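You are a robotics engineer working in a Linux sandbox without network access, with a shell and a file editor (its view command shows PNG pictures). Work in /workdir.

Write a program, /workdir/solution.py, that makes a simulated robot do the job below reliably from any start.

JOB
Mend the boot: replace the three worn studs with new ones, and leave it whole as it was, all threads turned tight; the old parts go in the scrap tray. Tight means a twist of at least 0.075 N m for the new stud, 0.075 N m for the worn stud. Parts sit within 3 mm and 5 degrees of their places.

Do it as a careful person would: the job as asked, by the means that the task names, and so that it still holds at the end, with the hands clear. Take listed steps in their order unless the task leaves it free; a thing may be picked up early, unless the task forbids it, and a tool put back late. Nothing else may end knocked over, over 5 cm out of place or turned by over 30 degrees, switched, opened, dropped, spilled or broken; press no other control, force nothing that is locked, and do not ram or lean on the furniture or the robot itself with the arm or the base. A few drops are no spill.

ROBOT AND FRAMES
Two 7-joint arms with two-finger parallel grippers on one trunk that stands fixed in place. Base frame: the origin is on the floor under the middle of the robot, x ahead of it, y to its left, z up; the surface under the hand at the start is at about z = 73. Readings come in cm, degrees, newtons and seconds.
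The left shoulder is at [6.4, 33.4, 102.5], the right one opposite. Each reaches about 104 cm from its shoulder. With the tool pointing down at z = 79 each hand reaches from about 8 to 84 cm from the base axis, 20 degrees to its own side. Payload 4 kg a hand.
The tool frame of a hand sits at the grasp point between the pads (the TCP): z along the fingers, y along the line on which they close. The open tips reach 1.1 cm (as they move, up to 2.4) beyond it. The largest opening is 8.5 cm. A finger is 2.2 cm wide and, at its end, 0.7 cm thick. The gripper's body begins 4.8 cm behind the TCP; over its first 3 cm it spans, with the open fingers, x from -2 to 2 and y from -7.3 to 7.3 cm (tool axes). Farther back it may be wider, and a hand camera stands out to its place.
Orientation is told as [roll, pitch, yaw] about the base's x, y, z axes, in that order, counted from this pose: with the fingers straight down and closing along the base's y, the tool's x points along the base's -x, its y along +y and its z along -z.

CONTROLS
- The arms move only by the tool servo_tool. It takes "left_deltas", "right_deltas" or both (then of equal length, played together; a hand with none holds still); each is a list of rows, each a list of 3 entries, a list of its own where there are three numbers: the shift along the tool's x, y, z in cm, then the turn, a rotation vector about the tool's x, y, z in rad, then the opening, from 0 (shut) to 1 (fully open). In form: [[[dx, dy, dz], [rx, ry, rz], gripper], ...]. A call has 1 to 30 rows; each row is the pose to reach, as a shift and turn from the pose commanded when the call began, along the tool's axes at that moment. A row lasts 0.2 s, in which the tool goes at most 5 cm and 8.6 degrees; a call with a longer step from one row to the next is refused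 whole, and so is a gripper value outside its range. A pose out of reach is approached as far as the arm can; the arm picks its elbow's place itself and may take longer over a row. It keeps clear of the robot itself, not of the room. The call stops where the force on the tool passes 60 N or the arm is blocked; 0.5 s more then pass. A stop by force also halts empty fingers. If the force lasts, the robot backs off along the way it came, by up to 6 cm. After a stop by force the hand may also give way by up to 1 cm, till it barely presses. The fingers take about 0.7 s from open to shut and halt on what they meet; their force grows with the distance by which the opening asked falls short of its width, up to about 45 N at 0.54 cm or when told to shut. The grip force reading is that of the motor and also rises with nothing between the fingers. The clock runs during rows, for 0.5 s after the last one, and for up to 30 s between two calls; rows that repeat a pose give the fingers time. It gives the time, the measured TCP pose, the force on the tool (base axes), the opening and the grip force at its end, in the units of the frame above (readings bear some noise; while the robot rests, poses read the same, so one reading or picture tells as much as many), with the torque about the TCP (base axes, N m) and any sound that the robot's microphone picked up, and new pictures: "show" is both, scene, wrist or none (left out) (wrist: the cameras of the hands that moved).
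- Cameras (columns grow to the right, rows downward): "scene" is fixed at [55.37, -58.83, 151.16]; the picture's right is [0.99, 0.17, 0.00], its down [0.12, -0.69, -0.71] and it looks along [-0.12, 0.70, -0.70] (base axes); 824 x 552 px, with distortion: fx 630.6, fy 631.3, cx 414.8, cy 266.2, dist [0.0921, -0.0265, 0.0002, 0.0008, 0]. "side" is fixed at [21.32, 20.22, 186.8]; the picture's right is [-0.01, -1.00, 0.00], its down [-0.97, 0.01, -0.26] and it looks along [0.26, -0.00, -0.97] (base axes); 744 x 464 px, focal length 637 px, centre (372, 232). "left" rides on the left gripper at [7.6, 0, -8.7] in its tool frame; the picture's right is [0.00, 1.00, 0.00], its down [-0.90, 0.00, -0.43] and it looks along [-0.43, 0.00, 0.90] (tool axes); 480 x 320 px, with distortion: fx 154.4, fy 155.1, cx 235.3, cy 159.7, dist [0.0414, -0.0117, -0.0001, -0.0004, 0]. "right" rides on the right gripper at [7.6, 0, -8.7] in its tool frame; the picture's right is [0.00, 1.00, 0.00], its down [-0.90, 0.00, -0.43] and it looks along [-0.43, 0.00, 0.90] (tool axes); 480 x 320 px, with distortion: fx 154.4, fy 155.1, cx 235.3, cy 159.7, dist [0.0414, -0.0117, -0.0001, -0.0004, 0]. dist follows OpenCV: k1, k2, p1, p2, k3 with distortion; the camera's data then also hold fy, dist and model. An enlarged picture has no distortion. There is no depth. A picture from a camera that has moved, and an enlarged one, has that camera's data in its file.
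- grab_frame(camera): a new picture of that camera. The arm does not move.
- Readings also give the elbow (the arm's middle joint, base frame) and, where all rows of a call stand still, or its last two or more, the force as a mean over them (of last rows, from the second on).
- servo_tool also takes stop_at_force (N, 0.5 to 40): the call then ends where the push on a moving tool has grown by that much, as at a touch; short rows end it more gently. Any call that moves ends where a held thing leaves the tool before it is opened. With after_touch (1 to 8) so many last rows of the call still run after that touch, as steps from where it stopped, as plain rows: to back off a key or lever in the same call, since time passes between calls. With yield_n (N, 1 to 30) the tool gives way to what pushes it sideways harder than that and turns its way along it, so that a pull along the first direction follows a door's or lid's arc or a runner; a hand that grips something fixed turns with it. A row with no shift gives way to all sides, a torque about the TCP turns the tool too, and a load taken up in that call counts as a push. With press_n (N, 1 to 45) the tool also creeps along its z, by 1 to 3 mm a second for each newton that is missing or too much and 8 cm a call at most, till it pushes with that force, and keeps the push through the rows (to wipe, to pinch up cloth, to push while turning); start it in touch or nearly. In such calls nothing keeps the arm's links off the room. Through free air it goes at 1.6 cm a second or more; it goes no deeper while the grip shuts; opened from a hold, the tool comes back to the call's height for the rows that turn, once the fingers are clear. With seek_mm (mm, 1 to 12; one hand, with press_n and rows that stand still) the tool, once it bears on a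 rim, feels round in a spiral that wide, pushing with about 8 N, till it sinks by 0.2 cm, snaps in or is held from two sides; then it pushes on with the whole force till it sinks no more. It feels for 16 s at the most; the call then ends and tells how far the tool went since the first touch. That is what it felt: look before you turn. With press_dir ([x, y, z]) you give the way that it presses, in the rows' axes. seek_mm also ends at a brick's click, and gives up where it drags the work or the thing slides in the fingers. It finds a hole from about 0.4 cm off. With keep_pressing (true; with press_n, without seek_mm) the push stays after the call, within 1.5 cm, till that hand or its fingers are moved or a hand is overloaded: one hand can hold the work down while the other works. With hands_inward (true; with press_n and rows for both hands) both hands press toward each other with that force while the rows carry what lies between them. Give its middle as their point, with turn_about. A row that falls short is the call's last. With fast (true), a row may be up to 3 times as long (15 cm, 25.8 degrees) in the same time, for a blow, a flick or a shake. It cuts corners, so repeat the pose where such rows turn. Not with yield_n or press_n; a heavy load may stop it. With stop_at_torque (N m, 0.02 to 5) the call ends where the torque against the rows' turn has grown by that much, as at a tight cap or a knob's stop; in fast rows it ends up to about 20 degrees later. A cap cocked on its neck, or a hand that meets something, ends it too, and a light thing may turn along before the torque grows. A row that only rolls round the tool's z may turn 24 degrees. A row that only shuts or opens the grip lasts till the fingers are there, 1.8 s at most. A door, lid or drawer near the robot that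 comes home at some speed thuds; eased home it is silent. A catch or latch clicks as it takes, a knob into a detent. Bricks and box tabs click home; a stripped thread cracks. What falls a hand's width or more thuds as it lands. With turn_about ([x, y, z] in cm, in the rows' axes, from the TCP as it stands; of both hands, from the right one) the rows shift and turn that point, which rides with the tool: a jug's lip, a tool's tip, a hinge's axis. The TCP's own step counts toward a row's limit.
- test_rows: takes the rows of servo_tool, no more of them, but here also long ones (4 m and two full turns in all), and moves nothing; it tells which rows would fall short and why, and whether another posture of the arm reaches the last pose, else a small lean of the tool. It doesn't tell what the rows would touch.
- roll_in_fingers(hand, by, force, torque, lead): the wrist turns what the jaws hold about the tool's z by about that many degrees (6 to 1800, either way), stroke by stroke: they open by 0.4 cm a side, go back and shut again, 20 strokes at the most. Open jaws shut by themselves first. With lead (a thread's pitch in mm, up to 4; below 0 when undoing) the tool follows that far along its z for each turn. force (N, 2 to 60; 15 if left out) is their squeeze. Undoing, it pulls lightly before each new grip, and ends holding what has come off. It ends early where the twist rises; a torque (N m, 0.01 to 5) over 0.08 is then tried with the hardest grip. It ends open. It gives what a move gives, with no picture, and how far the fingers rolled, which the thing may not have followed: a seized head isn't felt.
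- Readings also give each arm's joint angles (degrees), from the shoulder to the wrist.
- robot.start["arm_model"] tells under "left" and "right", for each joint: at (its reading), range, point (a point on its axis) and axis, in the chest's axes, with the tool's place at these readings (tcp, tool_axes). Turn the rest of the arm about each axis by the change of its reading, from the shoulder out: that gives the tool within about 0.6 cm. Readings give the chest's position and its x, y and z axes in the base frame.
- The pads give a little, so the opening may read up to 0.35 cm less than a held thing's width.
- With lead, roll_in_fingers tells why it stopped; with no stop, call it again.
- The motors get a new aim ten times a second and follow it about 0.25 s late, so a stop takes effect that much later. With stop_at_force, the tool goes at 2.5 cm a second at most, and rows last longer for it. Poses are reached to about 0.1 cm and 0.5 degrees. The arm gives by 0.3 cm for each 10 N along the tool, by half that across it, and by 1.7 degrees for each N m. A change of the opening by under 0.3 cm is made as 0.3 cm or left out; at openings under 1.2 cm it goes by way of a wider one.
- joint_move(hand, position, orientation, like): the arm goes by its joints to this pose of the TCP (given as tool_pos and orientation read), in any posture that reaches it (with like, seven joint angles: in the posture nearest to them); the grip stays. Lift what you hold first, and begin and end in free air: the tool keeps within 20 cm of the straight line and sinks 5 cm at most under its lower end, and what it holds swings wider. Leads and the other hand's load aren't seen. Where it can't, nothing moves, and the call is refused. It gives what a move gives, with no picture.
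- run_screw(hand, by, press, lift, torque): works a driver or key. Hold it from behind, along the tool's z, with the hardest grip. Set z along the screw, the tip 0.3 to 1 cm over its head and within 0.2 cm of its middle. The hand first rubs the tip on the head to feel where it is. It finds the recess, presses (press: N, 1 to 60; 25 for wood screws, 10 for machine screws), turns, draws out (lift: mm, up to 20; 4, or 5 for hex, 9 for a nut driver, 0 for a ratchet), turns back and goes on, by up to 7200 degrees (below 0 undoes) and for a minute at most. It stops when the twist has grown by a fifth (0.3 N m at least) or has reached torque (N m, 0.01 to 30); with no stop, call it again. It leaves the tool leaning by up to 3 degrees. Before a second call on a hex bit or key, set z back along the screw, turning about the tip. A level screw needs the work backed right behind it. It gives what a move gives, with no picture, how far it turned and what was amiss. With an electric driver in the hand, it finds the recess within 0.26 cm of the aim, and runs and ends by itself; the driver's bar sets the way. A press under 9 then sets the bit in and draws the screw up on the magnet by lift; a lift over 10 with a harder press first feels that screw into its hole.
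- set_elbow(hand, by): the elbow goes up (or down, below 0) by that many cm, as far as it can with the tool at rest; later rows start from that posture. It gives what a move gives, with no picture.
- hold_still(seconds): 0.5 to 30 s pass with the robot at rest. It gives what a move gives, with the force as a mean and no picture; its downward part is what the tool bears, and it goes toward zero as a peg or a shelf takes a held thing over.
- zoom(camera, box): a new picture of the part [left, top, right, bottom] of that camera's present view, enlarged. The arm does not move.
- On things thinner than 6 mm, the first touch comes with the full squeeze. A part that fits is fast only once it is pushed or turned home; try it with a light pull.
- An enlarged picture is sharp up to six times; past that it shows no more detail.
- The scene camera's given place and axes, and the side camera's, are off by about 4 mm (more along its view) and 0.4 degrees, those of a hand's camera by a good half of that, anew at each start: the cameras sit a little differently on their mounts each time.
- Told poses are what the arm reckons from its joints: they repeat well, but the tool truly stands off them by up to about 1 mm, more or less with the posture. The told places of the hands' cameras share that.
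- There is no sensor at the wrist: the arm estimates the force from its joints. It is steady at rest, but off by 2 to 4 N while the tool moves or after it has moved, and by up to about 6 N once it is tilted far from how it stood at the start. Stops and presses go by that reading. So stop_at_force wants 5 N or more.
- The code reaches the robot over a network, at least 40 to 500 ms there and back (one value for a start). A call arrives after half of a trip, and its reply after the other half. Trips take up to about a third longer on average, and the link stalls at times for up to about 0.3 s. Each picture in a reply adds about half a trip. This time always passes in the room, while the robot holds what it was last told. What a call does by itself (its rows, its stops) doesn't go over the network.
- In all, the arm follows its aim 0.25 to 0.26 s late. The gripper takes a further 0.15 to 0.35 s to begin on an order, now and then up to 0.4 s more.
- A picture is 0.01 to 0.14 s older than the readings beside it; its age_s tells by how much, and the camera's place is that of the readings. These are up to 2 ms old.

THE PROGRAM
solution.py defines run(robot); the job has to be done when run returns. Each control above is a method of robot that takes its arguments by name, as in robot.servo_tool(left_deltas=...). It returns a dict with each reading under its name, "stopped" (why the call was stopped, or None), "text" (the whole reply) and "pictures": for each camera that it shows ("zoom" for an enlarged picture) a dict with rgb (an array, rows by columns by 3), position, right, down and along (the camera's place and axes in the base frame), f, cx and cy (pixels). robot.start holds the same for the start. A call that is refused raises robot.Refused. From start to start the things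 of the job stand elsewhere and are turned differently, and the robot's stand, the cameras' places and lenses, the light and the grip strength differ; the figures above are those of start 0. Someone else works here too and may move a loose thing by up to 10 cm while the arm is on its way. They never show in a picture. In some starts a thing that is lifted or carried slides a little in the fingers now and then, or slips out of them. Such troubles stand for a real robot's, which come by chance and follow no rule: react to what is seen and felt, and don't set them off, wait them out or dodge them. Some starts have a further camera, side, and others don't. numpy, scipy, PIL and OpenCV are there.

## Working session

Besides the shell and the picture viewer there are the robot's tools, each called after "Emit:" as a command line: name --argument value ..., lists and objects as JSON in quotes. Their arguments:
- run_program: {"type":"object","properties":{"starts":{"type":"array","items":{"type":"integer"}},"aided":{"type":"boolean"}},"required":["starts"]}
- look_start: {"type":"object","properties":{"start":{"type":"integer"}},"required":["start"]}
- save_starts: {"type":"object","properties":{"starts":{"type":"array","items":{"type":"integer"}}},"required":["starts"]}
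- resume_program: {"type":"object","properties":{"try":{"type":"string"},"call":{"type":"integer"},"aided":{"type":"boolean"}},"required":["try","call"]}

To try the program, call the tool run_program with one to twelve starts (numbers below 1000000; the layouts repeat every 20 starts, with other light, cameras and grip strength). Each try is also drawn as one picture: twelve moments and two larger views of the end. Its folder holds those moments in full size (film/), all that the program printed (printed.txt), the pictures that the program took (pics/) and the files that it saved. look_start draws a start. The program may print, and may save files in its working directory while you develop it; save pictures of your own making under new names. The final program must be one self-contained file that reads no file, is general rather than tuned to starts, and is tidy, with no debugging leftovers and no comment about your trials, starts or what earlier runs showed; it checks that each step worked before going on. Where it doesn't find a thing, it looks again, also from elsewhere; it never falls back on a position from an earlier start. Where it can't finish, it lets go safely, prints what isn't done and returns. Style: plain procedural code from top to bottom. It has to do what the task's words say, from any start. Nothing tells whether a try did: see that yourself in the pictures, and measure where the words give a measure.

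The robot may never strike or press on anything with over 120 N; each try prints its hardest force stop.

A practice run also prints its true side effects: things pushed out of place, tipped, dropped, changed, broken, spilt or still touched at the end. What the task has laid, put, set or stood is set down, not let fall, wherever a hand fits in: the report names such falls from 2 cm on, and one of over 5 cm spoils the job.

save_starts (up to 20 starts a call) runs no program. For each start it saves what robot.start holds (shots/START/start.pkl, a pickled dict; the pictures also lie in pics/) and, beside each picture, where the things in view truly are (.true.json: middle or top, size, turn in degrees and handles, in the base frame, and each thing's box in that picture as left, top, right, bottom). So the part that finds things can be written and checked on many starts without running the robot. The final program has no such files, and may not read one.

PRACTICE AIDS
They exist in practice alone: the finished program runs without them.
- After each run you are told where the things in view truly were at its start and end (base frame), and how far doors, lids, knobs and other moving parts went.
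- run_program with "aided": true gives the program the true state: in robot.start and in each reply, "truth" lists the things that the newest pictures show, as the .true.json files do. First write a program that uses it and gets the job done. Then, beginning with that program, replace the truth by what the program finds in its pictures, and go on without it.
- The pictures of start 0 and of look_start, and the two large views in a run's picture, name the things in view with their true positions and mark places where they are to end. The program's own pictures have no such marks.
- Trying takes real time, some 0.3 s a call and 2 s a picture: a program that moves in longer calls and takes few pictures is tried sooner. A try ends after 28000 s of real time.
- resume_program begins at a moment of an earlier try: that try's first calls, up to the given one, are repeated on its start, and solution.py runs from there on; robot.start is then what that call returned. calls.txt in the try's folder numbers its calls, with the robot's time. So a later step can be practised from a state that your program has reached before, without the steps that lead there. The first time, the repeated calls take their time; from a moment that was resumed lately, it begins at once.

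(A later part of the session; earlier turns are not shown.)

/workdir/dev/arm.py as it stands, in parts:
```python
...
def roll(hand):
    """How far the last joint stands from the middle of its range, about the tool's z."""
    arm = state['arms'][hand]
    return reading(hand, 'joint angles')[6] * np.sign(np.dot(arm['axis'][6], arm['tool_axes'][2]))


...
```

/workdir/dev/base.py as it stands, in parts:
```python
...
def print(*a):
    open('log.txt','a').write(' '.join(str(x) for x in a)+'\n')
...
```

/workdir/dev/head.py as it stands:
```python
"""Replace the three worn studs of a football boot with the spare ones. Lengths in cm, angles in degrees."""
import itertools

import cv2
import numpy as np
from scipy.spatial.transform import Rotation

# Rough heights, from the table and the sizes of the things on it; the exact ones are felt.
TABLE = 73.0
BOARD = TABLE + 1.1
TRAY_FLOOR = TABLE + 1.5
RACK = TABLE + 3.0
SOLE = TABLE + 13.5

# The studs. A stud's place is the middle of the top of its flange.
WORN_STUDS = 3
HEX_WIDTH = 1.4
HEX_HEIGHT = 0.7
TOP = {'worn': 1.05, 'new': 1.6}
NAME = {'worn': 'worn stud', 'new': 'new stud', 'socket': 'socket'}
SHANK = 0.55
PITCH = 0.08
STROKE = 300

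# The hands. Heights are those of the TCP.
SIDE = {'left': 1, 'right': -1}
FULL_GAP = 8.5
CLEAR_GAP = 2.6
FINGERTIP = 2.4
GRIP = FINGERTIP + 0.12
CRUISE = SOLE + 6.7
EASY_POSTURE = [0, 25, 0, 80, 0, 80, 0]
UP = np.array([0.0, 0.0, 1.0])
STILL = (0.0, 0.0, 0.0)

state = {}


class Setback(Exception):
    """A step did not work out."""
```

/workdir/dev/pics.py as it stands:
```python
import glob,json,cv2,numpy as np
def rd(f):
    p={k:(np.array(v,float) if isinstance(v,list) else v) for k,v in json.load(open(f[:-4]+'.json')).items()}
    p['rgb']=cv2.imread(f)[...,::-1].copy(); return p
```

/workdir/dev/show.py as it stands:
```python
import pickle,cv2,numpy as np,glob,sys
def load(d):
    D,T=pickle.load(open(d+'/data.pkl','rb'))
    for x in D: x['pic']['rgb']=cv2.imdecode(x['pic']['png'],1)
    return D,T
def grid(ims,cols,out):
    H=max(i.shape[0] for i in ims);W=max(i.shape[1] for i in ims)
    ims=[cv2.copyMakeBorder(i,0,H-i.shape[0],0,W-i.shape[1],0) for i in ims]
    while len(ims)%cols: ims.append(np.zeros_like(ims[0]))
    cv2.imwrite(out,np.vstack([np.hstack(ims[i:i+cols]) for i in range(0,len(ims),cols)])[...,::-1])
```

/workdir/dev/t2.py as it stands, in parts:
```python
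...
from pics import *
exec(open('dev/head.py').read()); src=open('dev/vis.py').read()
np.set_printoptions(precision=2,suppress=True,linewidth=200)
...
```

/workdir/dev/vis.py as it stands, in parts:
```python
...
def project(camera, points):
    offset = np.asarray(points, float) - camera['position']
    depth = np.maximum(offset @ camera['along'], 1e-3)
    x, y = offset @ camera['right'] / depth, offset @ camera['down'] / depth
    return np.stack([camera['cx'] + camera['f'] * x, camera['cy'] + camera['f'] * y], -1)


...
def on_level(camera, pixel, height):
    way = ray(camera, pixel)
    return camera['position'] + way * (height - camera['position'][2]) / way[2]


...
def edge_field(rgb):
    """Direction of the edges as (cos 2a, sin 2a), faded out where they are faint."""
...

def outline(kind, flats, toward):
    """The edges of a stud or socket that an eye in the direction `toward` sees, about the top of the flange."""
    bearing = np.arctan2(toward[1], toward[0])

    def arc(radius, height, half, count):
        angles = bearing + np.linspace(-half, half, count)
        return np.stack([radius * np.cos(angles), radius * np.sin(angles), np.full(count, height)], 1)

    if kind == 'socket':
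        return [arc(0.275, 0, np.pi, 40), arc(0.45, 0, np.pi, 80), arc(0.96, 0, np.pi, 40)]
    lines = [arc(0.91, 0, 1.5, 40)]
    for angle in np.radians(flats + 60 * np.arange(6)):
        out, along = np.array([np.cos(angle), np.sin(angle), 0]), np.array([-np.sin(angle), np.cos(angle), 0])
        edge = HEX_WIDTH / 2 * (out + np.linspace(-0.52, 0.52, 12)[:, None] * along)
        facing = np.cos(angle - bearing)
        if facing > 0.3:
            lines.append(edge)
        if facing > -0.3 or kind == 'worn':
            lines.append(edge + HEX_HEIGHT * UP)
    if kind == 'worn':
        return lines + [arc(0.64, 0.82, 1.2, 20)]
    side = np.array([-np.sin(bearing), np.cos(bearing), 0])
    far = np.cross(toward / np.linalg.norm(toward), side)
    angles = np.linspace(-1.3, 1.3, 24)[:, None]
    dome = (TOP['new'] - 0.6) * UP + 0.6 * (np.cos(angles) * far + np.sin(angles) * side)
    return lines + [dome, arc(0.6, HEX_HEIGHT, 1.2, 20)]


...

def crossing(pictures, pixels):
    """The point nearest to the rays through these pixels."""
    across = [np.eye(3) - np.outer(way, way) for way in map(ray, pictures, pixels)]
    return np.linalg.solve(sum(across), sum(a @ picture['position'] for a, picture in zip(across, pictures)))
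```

Emit:
run_program --starts '[0,1,3,6,9,15,17,19]' --aided true

```text
start 0: the program ran to its end; ended at 233 s after 128 calls; force stops 0; side effects: none; picture: runs/011_start0/film.png
truly, at the start (base frame, cm): new stud middle [50.3, -10.9, 76.5], turned -90.0 degrees; new stud middle [53.9, 19.5, 87.1], turned -90.0 degrees; new stud middle [48.8, 6.3, 87.1], turned -90.0 degrees; new stud middle [50.3, -16.4, 76.5], turned -90.0 degrees; new stud middle [50.3, -21.9, 76.5], turned -90.0 degrees; new stud middle [54.0, 1.1, 87.1], turned -90.0 degrees; worn stud middle [49.7, 19.5, 86.8], turned -90.0 degrees; worn stud middle [54.6, 6.9, 86.8], turned -90.0 degrees; worn stud middle [49.2, 0.3, 86.8], turned -90.0 degrees; scrap top [51.3, 35.1, 74.5], turned -90.0 degrees; scrap tray middle [51.3, 35.1, 75.5], turned -90.0 degrees; football boot middle [51.8, 9.1, 80.3], turned -90.0 degrees; boot stud leaflet middle [79.5, 43.0, 86.3], turned -89.0 degrees; boot studs job board middle [51.3, 9.1, 74.4], turned -90.0 degrees
truly, at the end (base frame, cm): new stud middle [51.4, 2.9, 86.9], turned -99.0 degrees; new stud middle [54.0, 19.5, 87.1], turned -90.0 degrees; new stud middle [48.8, 6.4, 87.1], turned -90.0 degrees; new stud middle [46.8, -26.3, 75.2], turned 62.0 degrees; new stud middle [50.3, -21.9, 76.5], turned -90.0 degrees; new stud middle [54.0, 1.1, 87.1], turned -90.0 degrees; worn stud middle [52.3, 20.4, 86.7], turned -151.0 degrees; worn stud middle [54.6, 6.9, 86.8], turned -90.0 degrees; worn stud middle [49.2, 0.3, 86.8], turned -90.0 degrees; scrap top [51.3, 35.1, 74.5], turned -90.0 degrees; football boot middle [51.8, 9.1, 80.3], turned -90.0 degrees; boot studs job board middle [51.3, 9.1, 74.4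], turned -90.0 degrees; scrap tray middle [51.3, 35.1, 75.5], turned -90.0 degrees; boot stud leaflet middle [79.5, 43.0, 86.3], turned -89.0 degrees
new stud [-0.6 -5.9 86.9] -99.0 33
new stud [ -5.2 -35.1  75.2] 62.0 180
worn stud [ 0.3 11.6 86.7] -151.0 31

start 1: the program ran to its end; ended at 268 s after 158 calls; force stops 0; side effects: stud worn0 was dropped, not set down; picture: runs/011_start1/film.png
truly, at the start (base frame, cm): new stud middle [40.3, -20.9, 76.5], turned -90.0 degrees; new stud middle [43.9, 9.5, 87.1], turned -90.0 degrees; new stud middle [38.8, -3.7, 87.1], turned -90.0 degrees; new stud middle [40.3, -26.4, 76.5], turned -90.0 degrees; new stud middle [40.3, -31.9, 76.5], turned -90.0 degrees; new stud middle [44.0, -8.9, 87.1], turned -90.0 degrees; worn stud middle [39.7, 9.5, 86.8], turned -90.0 degrees; worn stud middle [44.6, -3.1, 86.8], turned -90.0 degrees; worn stud middle [39.2, -9.7, 86.8], turned -90.0 degrees; scrap top [41.3, 25.1, 74.5], turned -90.0 degrees; football boot middle [41.8, -0.9, 80.3], turned -90.0 degrees; boot studs job board middle [41.3, -0.9, 74.4], turned -90.0 degrees; scrap tray middle [41.3, 25.1, 75.5], turned -90.0 degrees; boot stud leaflet middle [74.6, 25.0, 86.3], turned -74.0 degrees; duster middle [58.3, -55.0, 74.7], its own corners [[65.1, -64.9, 73.1], [56.6, -63.3, 75.2], [51.7, -43.5, 73.1], [65.6, -56.9, 74.9]], 33% lying open
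truly, at the end (base frame, cm): new stud middle [40.9, -5.4, 86.7], turned 144.0 degrees; new stud middle [43.7, 9.6, 87.1], turned -89.0 degrees; new stud middle [38.7, -3.7, 87.1], turned -89.0 degrees; new stud middle [43.7, -23.4, 75.2], turned -90.0 degrees; new stud middle [41.8, -12.6, 86.3], turned 23.0 degrees; new stud middle [44.0, -8.8, 87.1], turned -89.0 degrees; worn stud middle [41.8, 16.9, 74.9], turned 150.0 degrees; worn stud middle [44.5, -3.0, 86.8], turned -89.0 degrees; worn stud middle [39.2, -9.7, 86.8], turned -89.0 degrees; scrap top [41.3, 25.1, 74.5], turned -90.0 degrees; scrap tray middle [41.3, 25.1, 75.5], turned -90.0 degrees; football boot middle [41.7, -0.8, 80.3], turned -89.0 degrees; boot studs job board middle [41.3, -0.9, 74.4], turned -90.0 degrees; boot stud leaflet middle [74.6, 25.0, 86.3], turned -74.0 degrees
new stud [-1.  -4.3 86.7] 144.0 104
new stud [  1.8 -22.3  75.2] -90.0 0
new stud [ -0.1 -11.5  86.3] 23.0 108
worn stud [-0.1 18.  74.9] 150.0 180

start 3: the program ran to its end; ended at 335 s after 171 calls; force stops 0; side effects: none; picture: runs/011_start3/film.png
truly, at the start (base frame, cm): new stud middle [50.3, -15.9, 76.5], turned -90.0 degrees; new stud middle [53.9, 14.5, 87.1], turned -90.0 degrees; new stud middle [48.8, 1.3, 87.1], turned -90.0 degrees; new stud middle [50.3, -21.4, 76.5], turned -90.0 degrees; new stud middle [50.3, -26.9, 76.5], turned -90.0 degrees; new stud middle [54.0, -3.9, 87.1], turned -90.0 degrees; worn stud middle [49.7, 14.5, 86.8], turned -90.0 degrees; worn stud middle [54.6, 1.9, 86.8], turned -90.0 degrees; worn stud middle [49.2, -4.7, 86.8], turned -90.0 degrees; scrap top [51.3, 30.1, 74.5], turned -90.0 degrees; football boot middle [51.8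, 4.1, 80.3], turned -90.0 degrees; boot studs job board middle [51.3, 4.1, 74.4], turned -90.0 degrees
truly, at the end (base frame, cm): new stud middle [62.9, -13.8, 74.9], turned -84.0 degrees; new stud middle [53.9, 14.9, 87.1], turned -90.0 degrees; new stud middle [48.8, 1.8, 87.1], turned -90.0 degrees; new stud middle [55.1, -17.1, 74.9], turned 154.0 degrees; new stud middle [49.8, 7.4, 86.7], turned 12.0 degrees; new stud middle [54.0, -3.5, 87.1], turned -90.0 degrees; worn stud middle [50.1, 15.6, 87.3], turned 179.0 degrees; worn stud middle [54.6, 2.3, 86.8], turned -90.0 degrees; worn stud middle [49.2, -4.2, 86.8], turned -90.0 degrees; scrap top [51.3, 30.1, 74.5], turned -90.0 degrees; football boot middle [51.8, 4.5, 80.3], turned -90.0 degrees; boot studs job board middle [51.3, 4.1, 74.4], turned -90.0 degrees; scrap tray middle [51.3, 30.1, 75.5], turned -90.0 degrees
new stud [ 10.8 -17.8  74.9] -84.0 104
new stud [  3.  -21.1  74.9] 154.0 104
new stud [-2.3  3.4 86.7] 12.0 104

start 6: the program ran to its end; ended at 320 s after 158 calls; force stops 0; side effects: stud worn0 was dropped, not set down; picture: runs/011_start6/film.png
truly, at the start (base frame, cm): new stud middle [40.3, -25.9, 76.5], turned -90.0 degrees; new stud middle [43.9, 4.5, 87.1], turned -90.0 degrees; new stud middle [38.8, -8.7, 87.1], turned -90.0 degrees; new stud middle [40.3, -31.4, 76.5], turned -90.0 degrees; new stud middle [40.3, -36.9, 76.5], turned -90.0 degrees; new stud middle [44.0, -13.9, 87.1], turned -90.0 degrees; worn stud middle [39.7, 4.5, 86.8], turned -90.0 degrees; worn stud middle [44.6, -8.1, 86.8], turned -90.0 degrees; worn stud middle [39.2, -14.7, 86.8], turned -90.0 degrees; scrap top [41.3, 20.1, 74.5], turned -90.0 degrees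; football boot middle [41.8, -5.9, 80.3], turned -90.0 degrees; scrap tray middle [41.3, 20.1, 75.5], turned -90.0 degrees; boot studs job board middle [41.3, -5.9, 74.4], turned -90.0 degrees
truly, at the end (base frame, cm): new stud middle [43.9, -25.3, 74.9], turned -120.0 degrees; new stud middle [43.7, 4.5, 87.1], turned -90.0 degrees; new stud middle [38.8, -8.7, 87.1], turned -90.0 degrees; new stud middle [42.5, -8.2, 86.9], turned -89.0 degrees; new stud middle [40.3, -36.9, 76.5], turned -90.0 degrees; new stud middle [44.0, -13.9, 87.1], turned -90.0 degrees; worn stud middle [39.7, 17.7, 75.3], turned -136.0 degrees; worn stud middle [44.6, -8.1, 86.8], turned -90.0 degrees; worn stud middle [39.2, -14.7, 86.8], turned -90.0 degrees; scrap top [41.3, 20.1, 74.5], turned -90.0 degrees; scrap tray middle [41.3, 20.1, 75.5], turned -90.0 degrees; football boot middle [41.7, -5.9, 80.3], turned -90.0 degrees; boot studs job board middle [41.3, -5.9, 74.4], turned -90.0 degrees
new stud [  2.1 -19.1  74.9] -120.0 104
new stud [ 0.7 -2.  86.9] -89.0 31
worn stud [-2.1 23.9 75.3] -136.0 31

start 9: the program ran to its end; ended at 271 s after 153 calls; force stops 0; side effects: stud worn0 was dropped, not set down; picture: runs/011_start9/film.png
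truly, at the start (base frame, cm): new stud middle [45.3, -10.9, 76.5], turned -90.0 degrees; new stud middle [48.9, 19.5, 87.1], turned -90.0 degrees; new stud middle [43.8, 6.3, 87.1], turned -90.0 degrees; new stud middle [45.3, -16.4, 76.5], turned -90.0 degrees; new stud middle [45.3, -21.9, 76.5], turned -90.0 degrees; new stud middle [49.0, 1.1, 87.1], turned -90.0 degrees; worn stud middle [44.7, 19.5, 86.8], turned -90.0 degrees; worn stud middle [49.6, 6.9, 86.8], turned -90.0 degrees; worn stud middle [44.2, 0.3, 86.8], turned -90.0 degrees; scrap top [46.3, 35.1, 74.5], turned -90.0 degrees; football boot middle [46.8, 9.1, 80.3], turned -90.0 degrees; scrap tray middle [46.3, 35.1, 75.5], turned -90.0 degrees; boot studs job board middle [46.3, 9.1, 74.4], turned -90.0 degrees
truly, at the end (base frame, cm): new stud middle [44.9, -5.8, 74.9], turned -79.0 degrees; new stud middle [49.0, 19.5, 87.1], turned -90.0 degrees; new stud middle [43.8, 6.3, 87.1], turned -90.0 degrees; new stud middle [48.9, -17.8, 75.1], turned -141.0 degrees; new stud middle [47.4, 3.8, 87.0], turned -89.0 degrees; new stud middle [49.0, 1.1, 87.1], turned -90.0 degrees; worn stud middle [47.7, 32.1, 75.3], turned 136.0 degrees; worn stud middle [49.6, 6.9, 86.8], turned -90.0 degrees; worn stud middle [44.2, 0.3, 86.8], turned -90.0 degrees; scrap top [46.3, 35.1, 74.5], turned -90.0 degrees; football boot middle [46.9, 9.1, 80.3], turned -90.0 degrees; boot studs job board middle [46.3, 9.1, 74.4], turned -90.0 degrees
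new stud [  1.7 -26.3  75.1] -141.0 31
worn stud [ 0.5 23.6 75.3] 136.0 104
new stud [ -2.3 -14.3  74.9] -79.0 104

start 15: the program ran to its end; ended at 289 s after 158 calls; force stops 0; side effects: none; picture: runs/011_start15/film.png
truly, at the start (base frame, cm): new stud middle [55.3, -20.9, 76.5], turned -90.0 degrees; new stud middle [58.9, 9.5, 87.1], turned -90.0 degrees; new stud middle [53.8, -3.7, 87.1], turned -90.0 degrees; new stud middle [55.3, -26.4, 76.5], turned -90.0 degrees; new stud middle [55.3, -31.9, 76.5], turned -90.0 degrees; new stud middle [59.0, -8.9, 87.1], turned -90.0 degrees; worn stud middle [54.7, 9.5, 86.8], turned -90.0 degrees; worn stud middle [59.6, -3.1, 86.8], turned -90.0 degrees; worn stud middle [54.2, -9.7, 86.8], turned -90.0 degrees; scrap top [56.3, 25.1, 74.5], turned -90.0 degrees; football boot middle [56.8, -0.9, 80.3], turned -90.0 degrees; scrap tray middle [56.3, 25.1, 75.5], turned -90.0 degrees; boot studs job board middle [56.3, -0.9, 74.4], turned -90.0 degrees
truly, at the end (base frame, cm): new stud middle [43.7, -11.4, 74.9], turned 38.0 degrees; new stud middle [58.8, 9.6, 87.1], turned -90.0 degrees; new stud middle [53.8, -3.6, 87.1], turned -90.0 degrees; new stud middle [58.3, -25.4, 75.1], turned -109.0 degrees; new stud middle [53.8, -3.5, 89.2], turned -90.0 degrees; new stud middle [59.0, -8.8, 87.1], turned -90.0 degrees; worn stud middle [57.2, 6.4, 86.7], turned -150.0 degrees; worn stud middle [59.6, -3.0, 86.8], turned -90.0 degrees; worn stud middle [54.2, -9.6, 86.8], turned -90.0 degrees; scrap top [56.3, 25.1, 74.5], turned -90.0 degrees; football boot middle [56.7, -0.8, 80.3], turned -90.0 degrees; boot studs job board middle [56.3, -0.9, 74.4], turned -90.0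 degrees; duster middle [73.3, -55.0, 74.7], its own corners [[80.1, -64.9, 73.1], [71.6, -63.3, 75.2], [66.7, -43.5, 73.1], [80.6, -56.8, 74.9]], 33% lying open; scrap tray middle [56.3, 25.1, 75.5], turned -90.0 degrees
new stud [-12.9 -10.4  74.9] 38.0 104
new stud [  1.7 -24.4  75.1] -109.0 31

start 17: the program ran to its end; ended at 285 s after 153 calls; force stops 0; side effects: none; picture: runs/011_start17/film.png
truly, at the start (base frame, cm): new stud middle [55.3, -15.9, 76.5], turned -90.0 degrees; new stud middle [58.9, 14.5, 87.1], turned -90.0 degrees; new stud middle [53.8, 1.3, 87.1], turned -90.0 degrees; new stud middle [55.3, -21.4, 76.5], turned -90.0 degrees; new stud middle [55.3, -26.9, 76.5], turned -90.0 degrees; new stud middle [59.0, -3.9, 87.1], turned -90.0 degrees; worn stud middle [54.7, 14.5, 86.8], turned -90.0 degrees; worn stud middle [59.6, 1.9, 86.8], turned -90.0 degrees; worn stud middle [54.2, -4.7, 86.8], turned -90.0 degrees; scrap top [56.3, 30.1, 74.5], turned -90.0 degrees; football boot middle [56.8, 4.1, 80.3], turned -90.0 degrees; scrap tray middle [56.3, 30.1, 75.5], turned -90.0 degrees; boot studs job board middle [56.3, 4.1, 74.4], turned -90.0 degrees
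truly, at the end (base frame, cm): new stud middle [56.4, -13.9, 77.0], turned -90.0 degrees; new stud middle [58.8, 14.5, 87.1], turned -90.0 degrees; new stud middle [53.8, 1.3, 87.1], turned -90.0 degrees; new stud middle [53.1, -3.1, 86.8], turned -87.0 degrees; new stud middle [56.6, 0.0, 87.0], turned -89.0 degrees; new stud middle [59.0, -3.9, 87.1], turned -90.0 degrees; worn stud middle [56.1, 11.7, 86.7], turned -151.0 degrees; worn stud middle [59.6, 1.9, 86.8], turned -90.0 degrees; worn stud middle [54.2, -4.7, 86.8], turned -90.0 degrees; scrap top [56.3, 30.1, 74.5], turned -90.0 degrees; football boot middle [56.7, 4.1, 80.3], turned -90.0 degrees; boot studs job board middle [56.3, 4.1, 74.4], turned -90.0 degrees; scrap tray middle [56.3, 30.1, 75.5], turned -90.0 degrees
new stud [-2.9 -6.9 86.8] -87.0 35

start 19: the program ran to its end; ended at 258 s after 159 calls; force stops 0; side effects: stud worn0 was dropped, not set down; picture: runs/011_start19/film.png
truly, at the start (base frame, cm): new stud middle [50.3, -25.9, 76.5], turned -90.0 degrees; new stud middle [53.9, 4.5, 87.1], turned -90.0 degrees; new stud middle [48.8, -8.7, 87.1], turned -90.0 degrees; new stud middle [50.3, -31.4, 76.5], turned -90.0 degrees; new stud middle [50.3, -36.9, 76.5], turned -90.0 degrees; new stud middle [54.0, -13.9, 87.1], turned -90.0 degrees; worn stud middle [49.7, 4.5, 86.8], turned -90.0 degrees; worn stud middle [54.6, -8.1, 86.8], turned -90.0 degrees; worn stud middle [49.2, -14.7, 86.8], turned -90.0 degrees; scrap top [51.3, 20.1, 74.5], turned -90.0 degrees; football boot middle [51.8, -5.9, 80.3], turned -90.0 degrees; scrap tray middle [51.3, 20.1, 75.5], turned -90.0 degrees; boot studs job board middle [51.3, -5.9, 74.4], turned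 -90.0 degrees
truly, at the end (base frame, cm): new stud middle [49.1, -26.8, 77.0], turned -104.0 degrees; new stud middle [53.8, 4.6, 87.1], turned -90.0 degrees; new stud middle [48.8, -8.7, 87.1], turned -90.0 degrees; new stud middle [51.7, -16.1, 86.4], turned -25.0 degrees; new stud middle [37.4, -12.4, 74.9], turned -94.0 degrees; new stud middle [54.0, -13.8, 87.1], turned -90.0 degrees; worn stud middle [55.0, 14.9, 75.4], turned -178.0 degrees; worn stud middle [54.6, -8.0, 86.8], turned -90.0 degrees; worn stud middle [49.2, -14.7, 86.8], turned -90.0 degrees; scrap top [51.3, 20.1, 74.5], turned -90.0 degrees; scrap tray middle [51.3, 20.1, 75.5], turned -90.0 degrees; football boot middle [51.8, -5.9, 80.3], turned -90.0 degrees; boot studs job board middle [51.3, -5.9, 74.4], turned -90.0 degrees
new stud [  0.3 -10.1  86.4] -25.0 99
new stud [-14.   -6.4  74.9] -94.0 104
worn stud [ 3.6 20.9 75.4] -178.0 96
```

```bash
cd /workdir
python3 - <<'E'
import sys; sys.path.insert(0,'dev')
from show import *
exec(open('dev/head.py').read()); exec(open('dev/vis.py').read())
ims=[]
for d in sorted(glob.glob('runs/011*')):
    D,T=load(d)
    for x in D:
        if x['tag']=='far':
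            u,v=project(x['pic'],x['P']).astype(int)
            im=cv2.getRectSubPix(x['pic']['rgb'],(200,200),(int(u),int(v)))
            cv2.putText(im,f"{d[14:]} {x['t']['tilt']} {x['t']['yaw']}",(2,12),0,.45,(0,255,255),1); ims.append(im)
grid(ims,8,'v/m.png')
D,T=load('runs/011_start3')
grid([x['pic']['rgb'] for x in D if x['tag'].startswith('after')],4,'v/m2.png')
E
```

```text
(no output)
```

View /workdir/v/m.png

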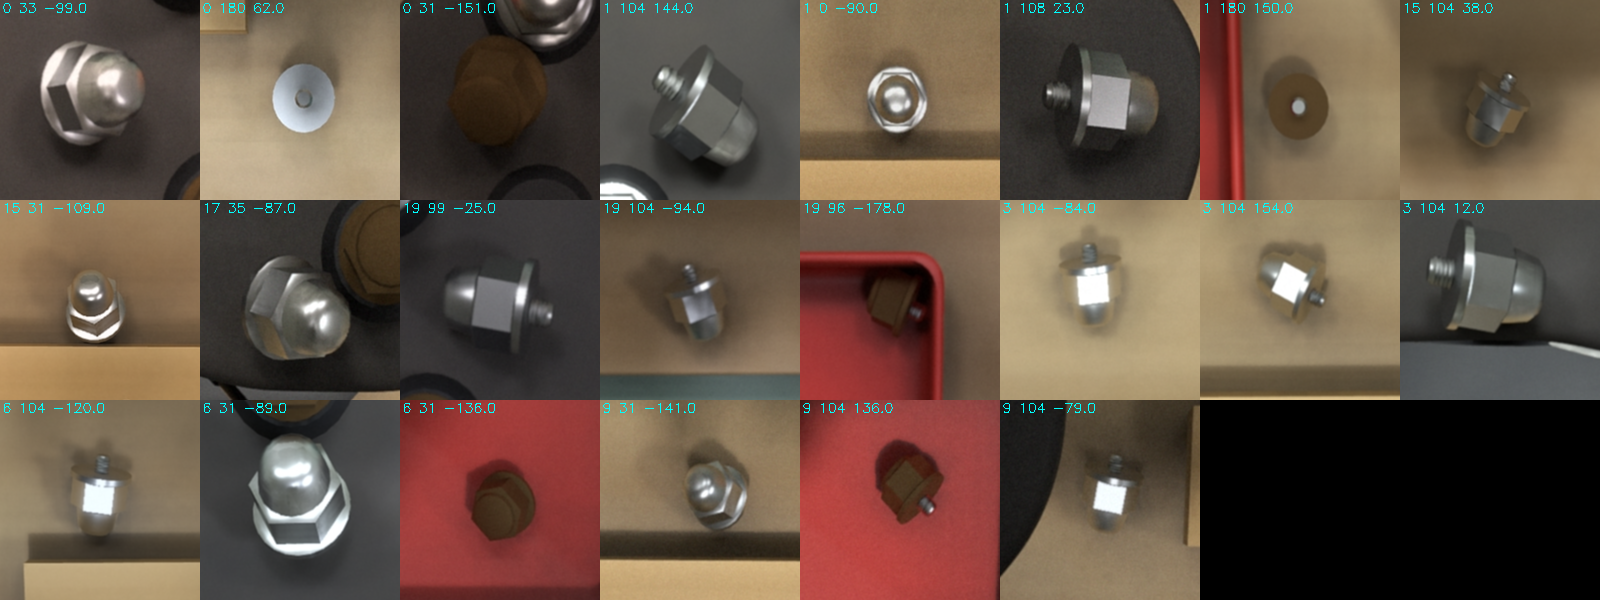

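View /workdir/v/m2.png

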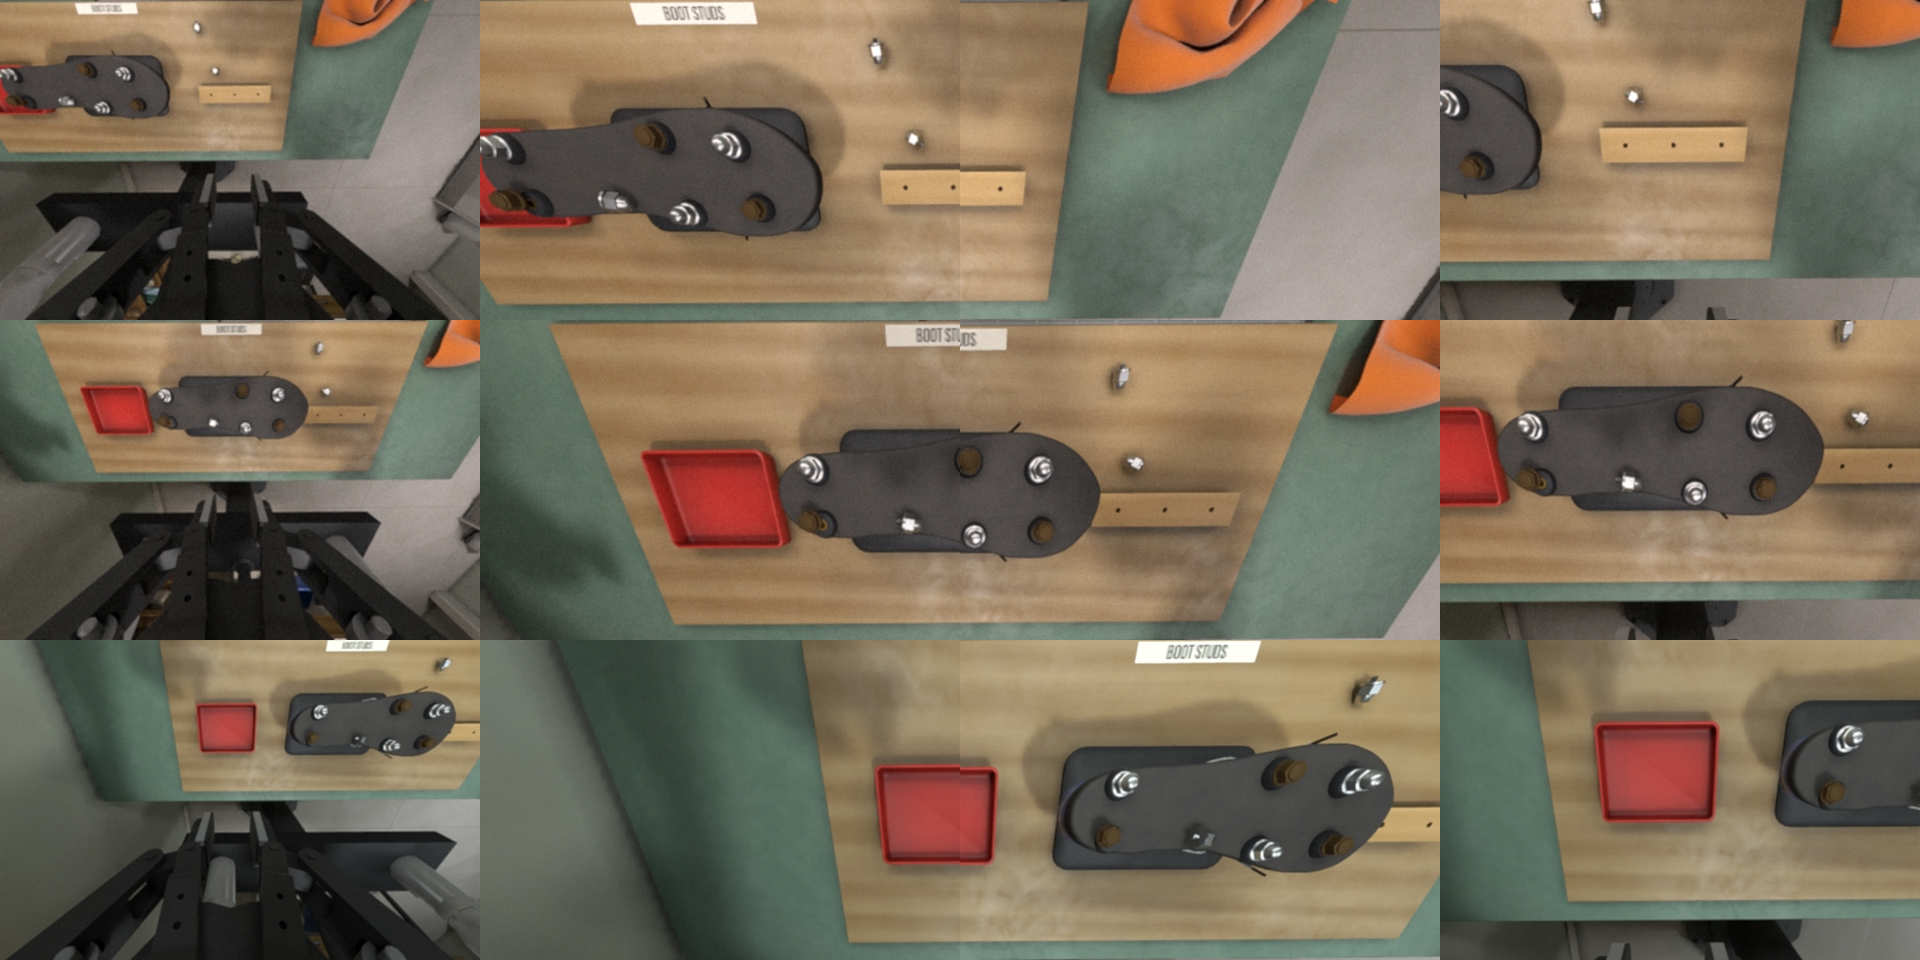

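```bash
cd /workdir; cp dev/vis.py dev/vis_old.py
python3 - <<'E'
v=open('dev/vis.py').read()
old=v[v.index('def outline'):v.index('def crossing')]
new='''def ring(radius, height, corners=24):
    angles = (np.arange(corners) + 0.5) * 2 * np.pi / corners
    return np.stack([radius * np.cos(angles), radius * np.sin(angles), np.full(corners, height)], 1)


def solids(kind):
    """The convex parts of a stud or socket from the lowest up, each as a stack of rings."""
    if kind == 'socket':
        return [[ring(radius, 0)] for radius in (0.96, 0.45, 0.275)]
    head = [(0.64, 0.7), (0.64, 0.82)] if kind == 'worn' else [(0.6, 0.7), (0.6, 1), (0.5, 1.33), (0.3, 1.52), (0, 1.6)]
    return [[ring(0.22, -SHANK), ring(0.22, -0.15)], [ring(0.91, -0.15), ring(0.91, 0)],
            [ring(0.81, 0, 6), ring(0.81, 0.7, 6)], [ring(*size) for size in head]]


def pose_of(heading, tilt, twist):
    """A stud's axes: its head tilted towards `heading`, and turned by `twist` about its own axis."""
    return Rotation.from_euler('ZYZ', [heading, tilt, twist], degrees=True).as_matrix()


def drawing(picture, kind, place, angles, half):
    """The edges that the picture would show of a stud or socket, in the form of an edge field."""
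    pose = pose_of(*angles)
    eye = (picture['position'] - place) @ pose
    origin = project(picture, place) - half
    pattern = np.zeros((2 * half + 1, 2 * half + 1, 2), np.float32)
    for solid in solids(kind)[::1 if eye[2] > 0 else -1]:
        rings = (project(picture, place + np.array(solid) @ pose.T) - origin).astype(np.float32)
        faces = [cv2.convexHull(rings.reshape(-1, 2))[:, 0], rings[-1 if eye[2] > 0 else 0]]
        if len(solid[0]) == 6:
            faces += [rings[[0, 0, 1, 1], [i - 1, i, i, i - 1]] for i in range(6)
                      if (solid[0][i - 1] + solid[0][i]) @ eye > 0]
        for face in faces:
            cv2.fillConvexPoly(pattern, np.round(face).astype(np.int32), (0, 0))
            for a, b in zip(face, np.roll(face, 1, 0)):
                normal = 2 * np.arctan2(b[0] - a[0], a[1] - b[1])
                cv2.line(pattern, np.round(a).astype(int), np.round(b).astype(int), (float(np.cos(normal)), float(np.sin(normal))))
    return pattern / np.linalg.norm(pattern, axis=2).sum()


def match(picture, kind, place, poses, within=2.2):
    """Fit a stud or socket near `place`: (quality from 0 to 1, pixel of its origin, its heading, tilt and twist)."""
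    field = edge_field(picture['rgb'])
    scale = picture['f'] / np.linalg.norm(picture['position'] - place)
    half = int(2.0 * scale)
    for slack in (int(within * scale), int(0.3 * scale)):
        corner = np.round(project(picture, place)).astype(int) - half - slack
        size = 2 * (half + slack) + 1
        window = cv2.warpAffine(field, np.float32([[1, 0, -corner[0]], [0, 1, -corner[1]]]), (size, size))
        fits = []
        for angles in poses:
            scores = cv2.matchTemplate(window, drawing(picture, kind, place, angles, half), cv2.TM_CCORR)
            _, quality, _, peak = cv2.minMaxLoc(scores)
            fits.append((quality, corner + half + np.array(peak), np.array(angles, float)))
        quality, pixel, angles = max(fits, key=lambda fit: fit[0])
        place = on_level(picture, pixel, place[2])
        poses = [angles + (turn, 0, twist) for twist in range(-6, 7, 2) for turn in ((-8, -4, 0, 4, 8) if angles[1] % 180 else (0,))]
    return quality, pixel, angles


'''
open('dev/vis.py','w').write(v.replace(old,new))
E
cat > dev/t3.py <<'E'
import sys,time; sys.path.insert(0,'dev')
from show import *
from pics import *
exec(open('dev/head.py').read())
O=dict(globals()); exec(open('dev/vis_old.py').read(),O)
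exec(open('dev/vis.py').read())
np.set_printoptions(precision=2,suppress=True,linewidth=200)
STAND=[(0,0,t) for t in range(0,60,6)]
for d in sorted(glob.glob('runs/008*')):
    D,T=load(d); o=d[-7:]
    for tag in('worn','new','spare'):
        xs=[x for x in D if x['tag']==tag]; P=xs[0]['P'].copy(); P[2]=75.95 if tag=='spare' else 86.55
        kind='worn' if tag=='worn' else 'new'
        t=time.time(); f=[match(x['pic'],kind,P,STAND) for x in xs]; t=time.time()-t
        g=[O['match'](x['pic'],kind,P) for x in xs]
        c=lambda f:crossing([x['pic'] for x in xs],[a[1] for a in f])
        side=np.r_[xs[0]['pic']['right'][:2],0]
        off=max(match(xs[0]['pic'],kind,P+side*s,STAND)[0] for s in(-4,4))
        o+=f" | {c(f)-c(g)} q{min(a[0] for a in f):.2f}/{min(a[0] for a in g):.2f} x{off:.2f} {[int(a[2][2]) for a in f]}"
    print(o,round(t,1))
print([round(match(rd('runs/009_start26/pics/%03d_zoom.png'%n),'worn',np.array([44.5,-8.2,86.55]),STAND)[0],2) for n in(74,83,92,101)])
E
python3 dev/t3.py
```

```text
_start1 | [ 0.   -0.    0.04] q0.79/0.87 x0.13 [0, 0] | [-0.    0.02  0.  ] q0.72/0.80 x0.23 [0, 0] | [0. 0. 0.] q0.78/0.84 x0.13 [0, 4] 0.3
start10 | [0. 0. 0.] q0.79/0.88 x0.14 [0, 0] | [0.   0.01 0.02] q0.76/0.81 x0.31 [0, 0] | [0.01 0.   0.05] q0.77/0.82 x0.23 [0, 2] 0.3
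start11 | [0. 0. 0.] q0.77/0.86 x0.23 [0, 0] | [ 0.   -0.01  0.02] q0.74/0.81 x0.30 [2, 0] | [0.   0.01 0.03] q0.77/0.85 x0.21 [0, 0] 0.3
_start2 | [-0.01 -0.01  0.02] q0.77/0.84 x0.18 [0, 0] | [0.   0.   0.04] q0.72/0.75 x0.19 [0, 2] | [ 0. -0. -0.] q0.78/0.81 x0.24 [-2, 0] 0.4
_start3 | [0. 0. 0.] q0.72/0.82 x0.14 [2, 2] | [-0.    0.01  0.  ] q0.73/0.79 x0.24 [0, 0] | [ 0.01 -0.01  0.03] q0.76/0.79 x0.16 [0, 2] 0.3
_start4 | [0.01 0.01 0.02] q0.69/0.81 x0.26 [0, 0] | [0. 0. 0.] q0.75/0.83 x0.28 [0, -2] | [-0. -0.  0.] q0.76/0.83 x0.18 [2, 0] 0.4
_start5 | [-0.    0.    0.04] q0.80/0.88 x0.17 [0, 0] | [-0.01  0.01  0.  ] q0.76/0.81 x0.34 [0, 0] | [ 0.   -0.01  0.03] q0.76/0.82 x0.23 [-2, 0] 0.5
_start6 | [-0.01  0.01  0.04] q0.72/0.80 x0.13 [2, 0] | [0. 0. 0.] q0.74/0.78 x0.21 [-2, 2] | [-0. -0. -0.] q0.77/0.82 x0.21 [0, 0] 0.5
_start7 | [0.01 0.01 0.02] q0.70/0.81 x0.22 [0, 0] | [0. 0. 0.] q0.77/0.88 x0.61 [0, 0] | [-0.   -0.01  0.03] q0.78/0.84 x0.14 [2, 2] 0.4
_start8 | [-0.   -0.01  0.02] q0.76/0.87 x0.16 [2, 2] | [-0.    0.01  0.02] q0.79/0.86 x0.30 [2, 0] | [ 0.   -0.01  0.03] q0.76/0.81 x0.25 [0, 2] 0.5
[0.58, 0.59, 0.58, 0.6]
```

```bash
cd /workdir; cat > dev/t4.py <<'E'
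import sys,time; sys.path.insert(0,'dev')
from show import *
exec(open('dev/head.py').read()); exec(open('dev/vis.py').read())
np.set_printoptions(precision=2,suppress=True,linewidth=200)
REST=[(0,t,w) for t in(0,180) for w in range(0,60,10)]+[(h,104,0) for h in range(0,360,15)]+[(h,31,w) for h in range(0,360,20) for w in(0,15,30,45)]
ims=[]
for d in sorted(glob.glob('runs/011*')):
    D,T=load(d)
    for x in D:
        if x['tag']=='far':
            kind=x['t']['name'].split()[0]; p=x['pic']; P=x['P']
            t=time.time(); q,px,a=match(p,kind,P,REST,1.5); t=time.time()-t
            off=[match(p,kind,P+s,REST,1.5)[0] for s in([0,3.5,0],[0,-3.5,0])]
            print(d[14:],kind,x['t']['tilt'],round(q,2),a,np.array(off),round(t,1))
            pat=np.linalg.norm(drawing(p,kind,on_level(p,px,P[2]),a,100),axis=2)>0
            im=cv2.getRectSubPix(p['rgb'],(201,201),(int(px[0]),int(px[1]))); im[pat]=(0,255,0); ims.append(im)
grid(ims,8,'v/m.png')
E
python3 dev/t4.py
```

```text
0 new 33 0.65 [280.  31.  13.] [0.13 0.32] 1.2
0 new 180 0.81 [  0. 180.  52.] [0.11 0.26] 0.6
0 worn 31 0.47 [  0. 180.  -2.] [0.17 0.17] 1.0
1 new 104 0.47 [236. 104.   0.] [0.1  0.38] 1.1
1 new 0 0.72 [ 0.  0. -2.] [0.2  0.19] 0.5
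1 new 108 0.39 [262. 104.   0.] [0.13 0.3 ] 1.2
1 worn 180 0.86 [  0. 180.  50.] [0.29 0.27] 0.6
15 new 104 0.46 [150. 104.  -2.] [0.25 0.22] 0.7
15 new 31 0.77 [16. 31. 19.] [0.2  0.19] 0.7
17 new 35 0.53 [244.  31.  -6.] [0.52 0.34] 1.2
19 new 99 0.29 [164.  31.  -4.] [0.15 0.29] 1.2
19 new 104 0.44 [199. 104.  -2.] [0.18 0.17] 0.7
19 worn 96 0.47 [  0. 180.  44.] [0.32 0.18] 0.6
3 new 104 0.42 [ 0. 31. 47.] [0.12 0.07] 0.7
3 new 104 0.34 [  0. 180.  54.] [0.12 0.17] 0.7
3 new 104 0.49 [259. 104.  -2.] [0.19 0.27] 1.3
6 new 104 0.36 [  0. 180.  50.] [0.17 0.23] 0.5
6 new 31 0.82 [20. 31. 36.] [0.14 0.12] 1.1
6 worn 31 0.66 [  0. 180.  10.] [0.17 0.44] 0.5
9 new 31 0.65 [60. 31. 11.] [0.24 0.26] 0.6
9 worn 104 0.48 [ 45. 104.  -2.] [0.15 0.46] 0.6
9 new 104 0.39 [169. 104.  -2.] [0.24 0.27] 0.6
```

View /workdir/v/m.png

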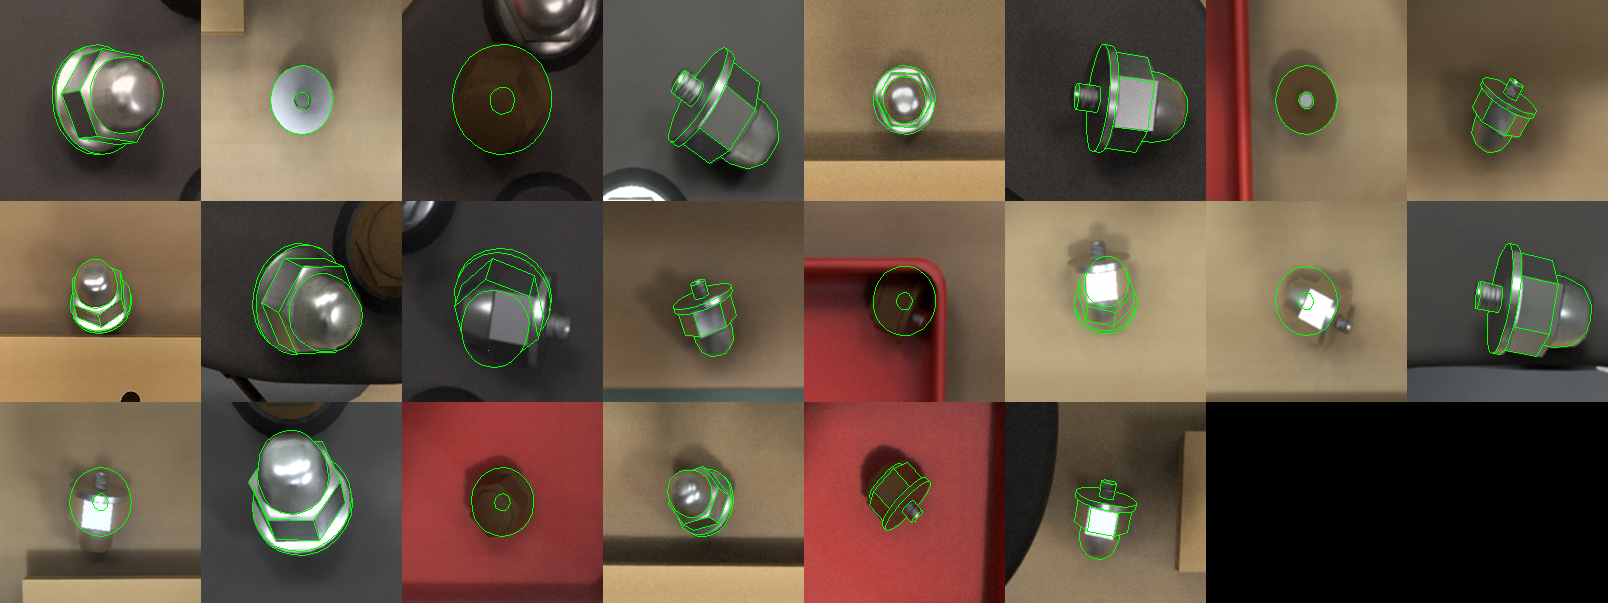

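```bash
cd /workdir; cat > dev/t5.py <<'E'
import sys,time; sys.path.insert(0,'dev')
from show import *
exec(open('dev/head.py').read()); exec(open('dev/vis.py').read())
np.set_printoptions(precision=2,suppress=True,linewidth=200)
items=[]
for d in sorted(glob.glob('runs/011*')):
    D,T=load(d)
    for x in D:
        if x['tag']=='far' and x['t']['tilt'] in(104,108,99,31,33) and x['t']['name'][0]=='n':
            tl=x['t']['tilt']
            q,px,a=match(x['pic'],'new',x['P'],[(h,tl,w) for h in range(0,360,5 if tl>90 else 10) for w in((0,) if tl>90 else (0,10,20,30,40,50))],1.0)
            P=x['P'].copy(); P[2]-=.5*np.cos(np.radians(tl))
            items.append([x['pic'],on_level(x['pic'],px,P[2]),a])
par=dict(rs=.22,zs=-.55,tf=.15,rf=.91,rh=.81,hh=.7,r0=.6,r1=.6,z1=1.0,r2=.5,r3=.3,top=1.6)
def solids(kind):
    p=par
    return [[ring(p['rs'],p['zs']),ring(p['rs'],-p['tf'])],[ring(p['rf'],-p['tf']),ring(p['rf'],0)],[ring(p['rh'],0,6),ring(p['rh'],p['hh'],6)],
      [ring(p['r0'],p['hh']),ring(p['r1'],p['z1']),ring(p['r2'],1.33),ring(p['r3'],1.52),ring(0,p['top'])]]
W=[]
for p,P,a in items:
    c=np.round(project(p,P)).astype(int); W.append(cv2.warpAffine(edge_field(p['rgb']),np.float32([[1,0,112-c[0]],[0,1,112-c[1]]]),(225,225)))
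def one(i,a): return cv2.matchTemplate(W[i],drawing(items[i][0],'new',items[i][1],a,100),cv2.TM_CCORR).max()
def score(): return np.mean([one(i,it[2]) for i,it in enumerate(items)])
for r in range(3):
    for k in par:
        v=par[k]; sc=[]
        ds=(-.1,-.06,-.03,-.015,0,.015,.03,.06,.1)
        for dv in ds: par[k]=v+dv; sc.append(score())
        par[k]=round(v+ds[int(np.argmax(sc))],3)
    for i,it in enumerate(items):
        it[2]=max((it[2]+(h,0,w) for h in range(-4,5,2) for w in(-3,0,3)),key=lambda a:one(i,a))
    print(round(score(),3),par)
print([(int(it[2][1]),round(one(i,it[2]),2)) for i,it in enumerate(items)])
E
python3 dev/t5.py
```

```text
0.614 {'rs': 0.16, 'zs': -0.61, 'tf': 0.21, 'rf': 0.88, 'rh': 0.825, 'hh': 0.73, 'r0': 0.615, 'r1': 0.585, 'z1': 0.985, 'r2': 0.5, 'r3': 0.24, 'top': 1.585}
0.624 {'rs': 0.13, 'zs': -0.64, 'tf': 0.195, 'rf': 0.88, 'rh': 0.825, 'hh': 0.73, 'r0': 0.615, 'r1': 0.585, 'z1': 1.015, 'r2': 0.5, 'r3': 0.24, 'top': 1.585}
0.628 {'rs': 0.16, 'zs': -0.655, 'tf': 0.195, 'rf': 0.88, 'rh': 0.825, 'hh': 0.73, 'r0': 0.615, 'r1': 0.585, 'z1': 1.075, 'r2': 0.5, 'r3': 0.24, 'top': 1.585}
[(33, np.float32(0.69)), (104, np.float32(0.62)), (108, np.float32(0.7)), (104, np.float32(0.62)), (31, np.float32(0.8)), (99, np.float32(0.58)), (104, np.float32(0.56)), (104, np.float32(0.52)), (104, np.float32(0.51)), (104, np.float32(0.64)), (104, np.float32(0.57)), (31, np.float32(0.81)), (31, np.float32(0.65)), (104, np.float32(0.52))]
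```

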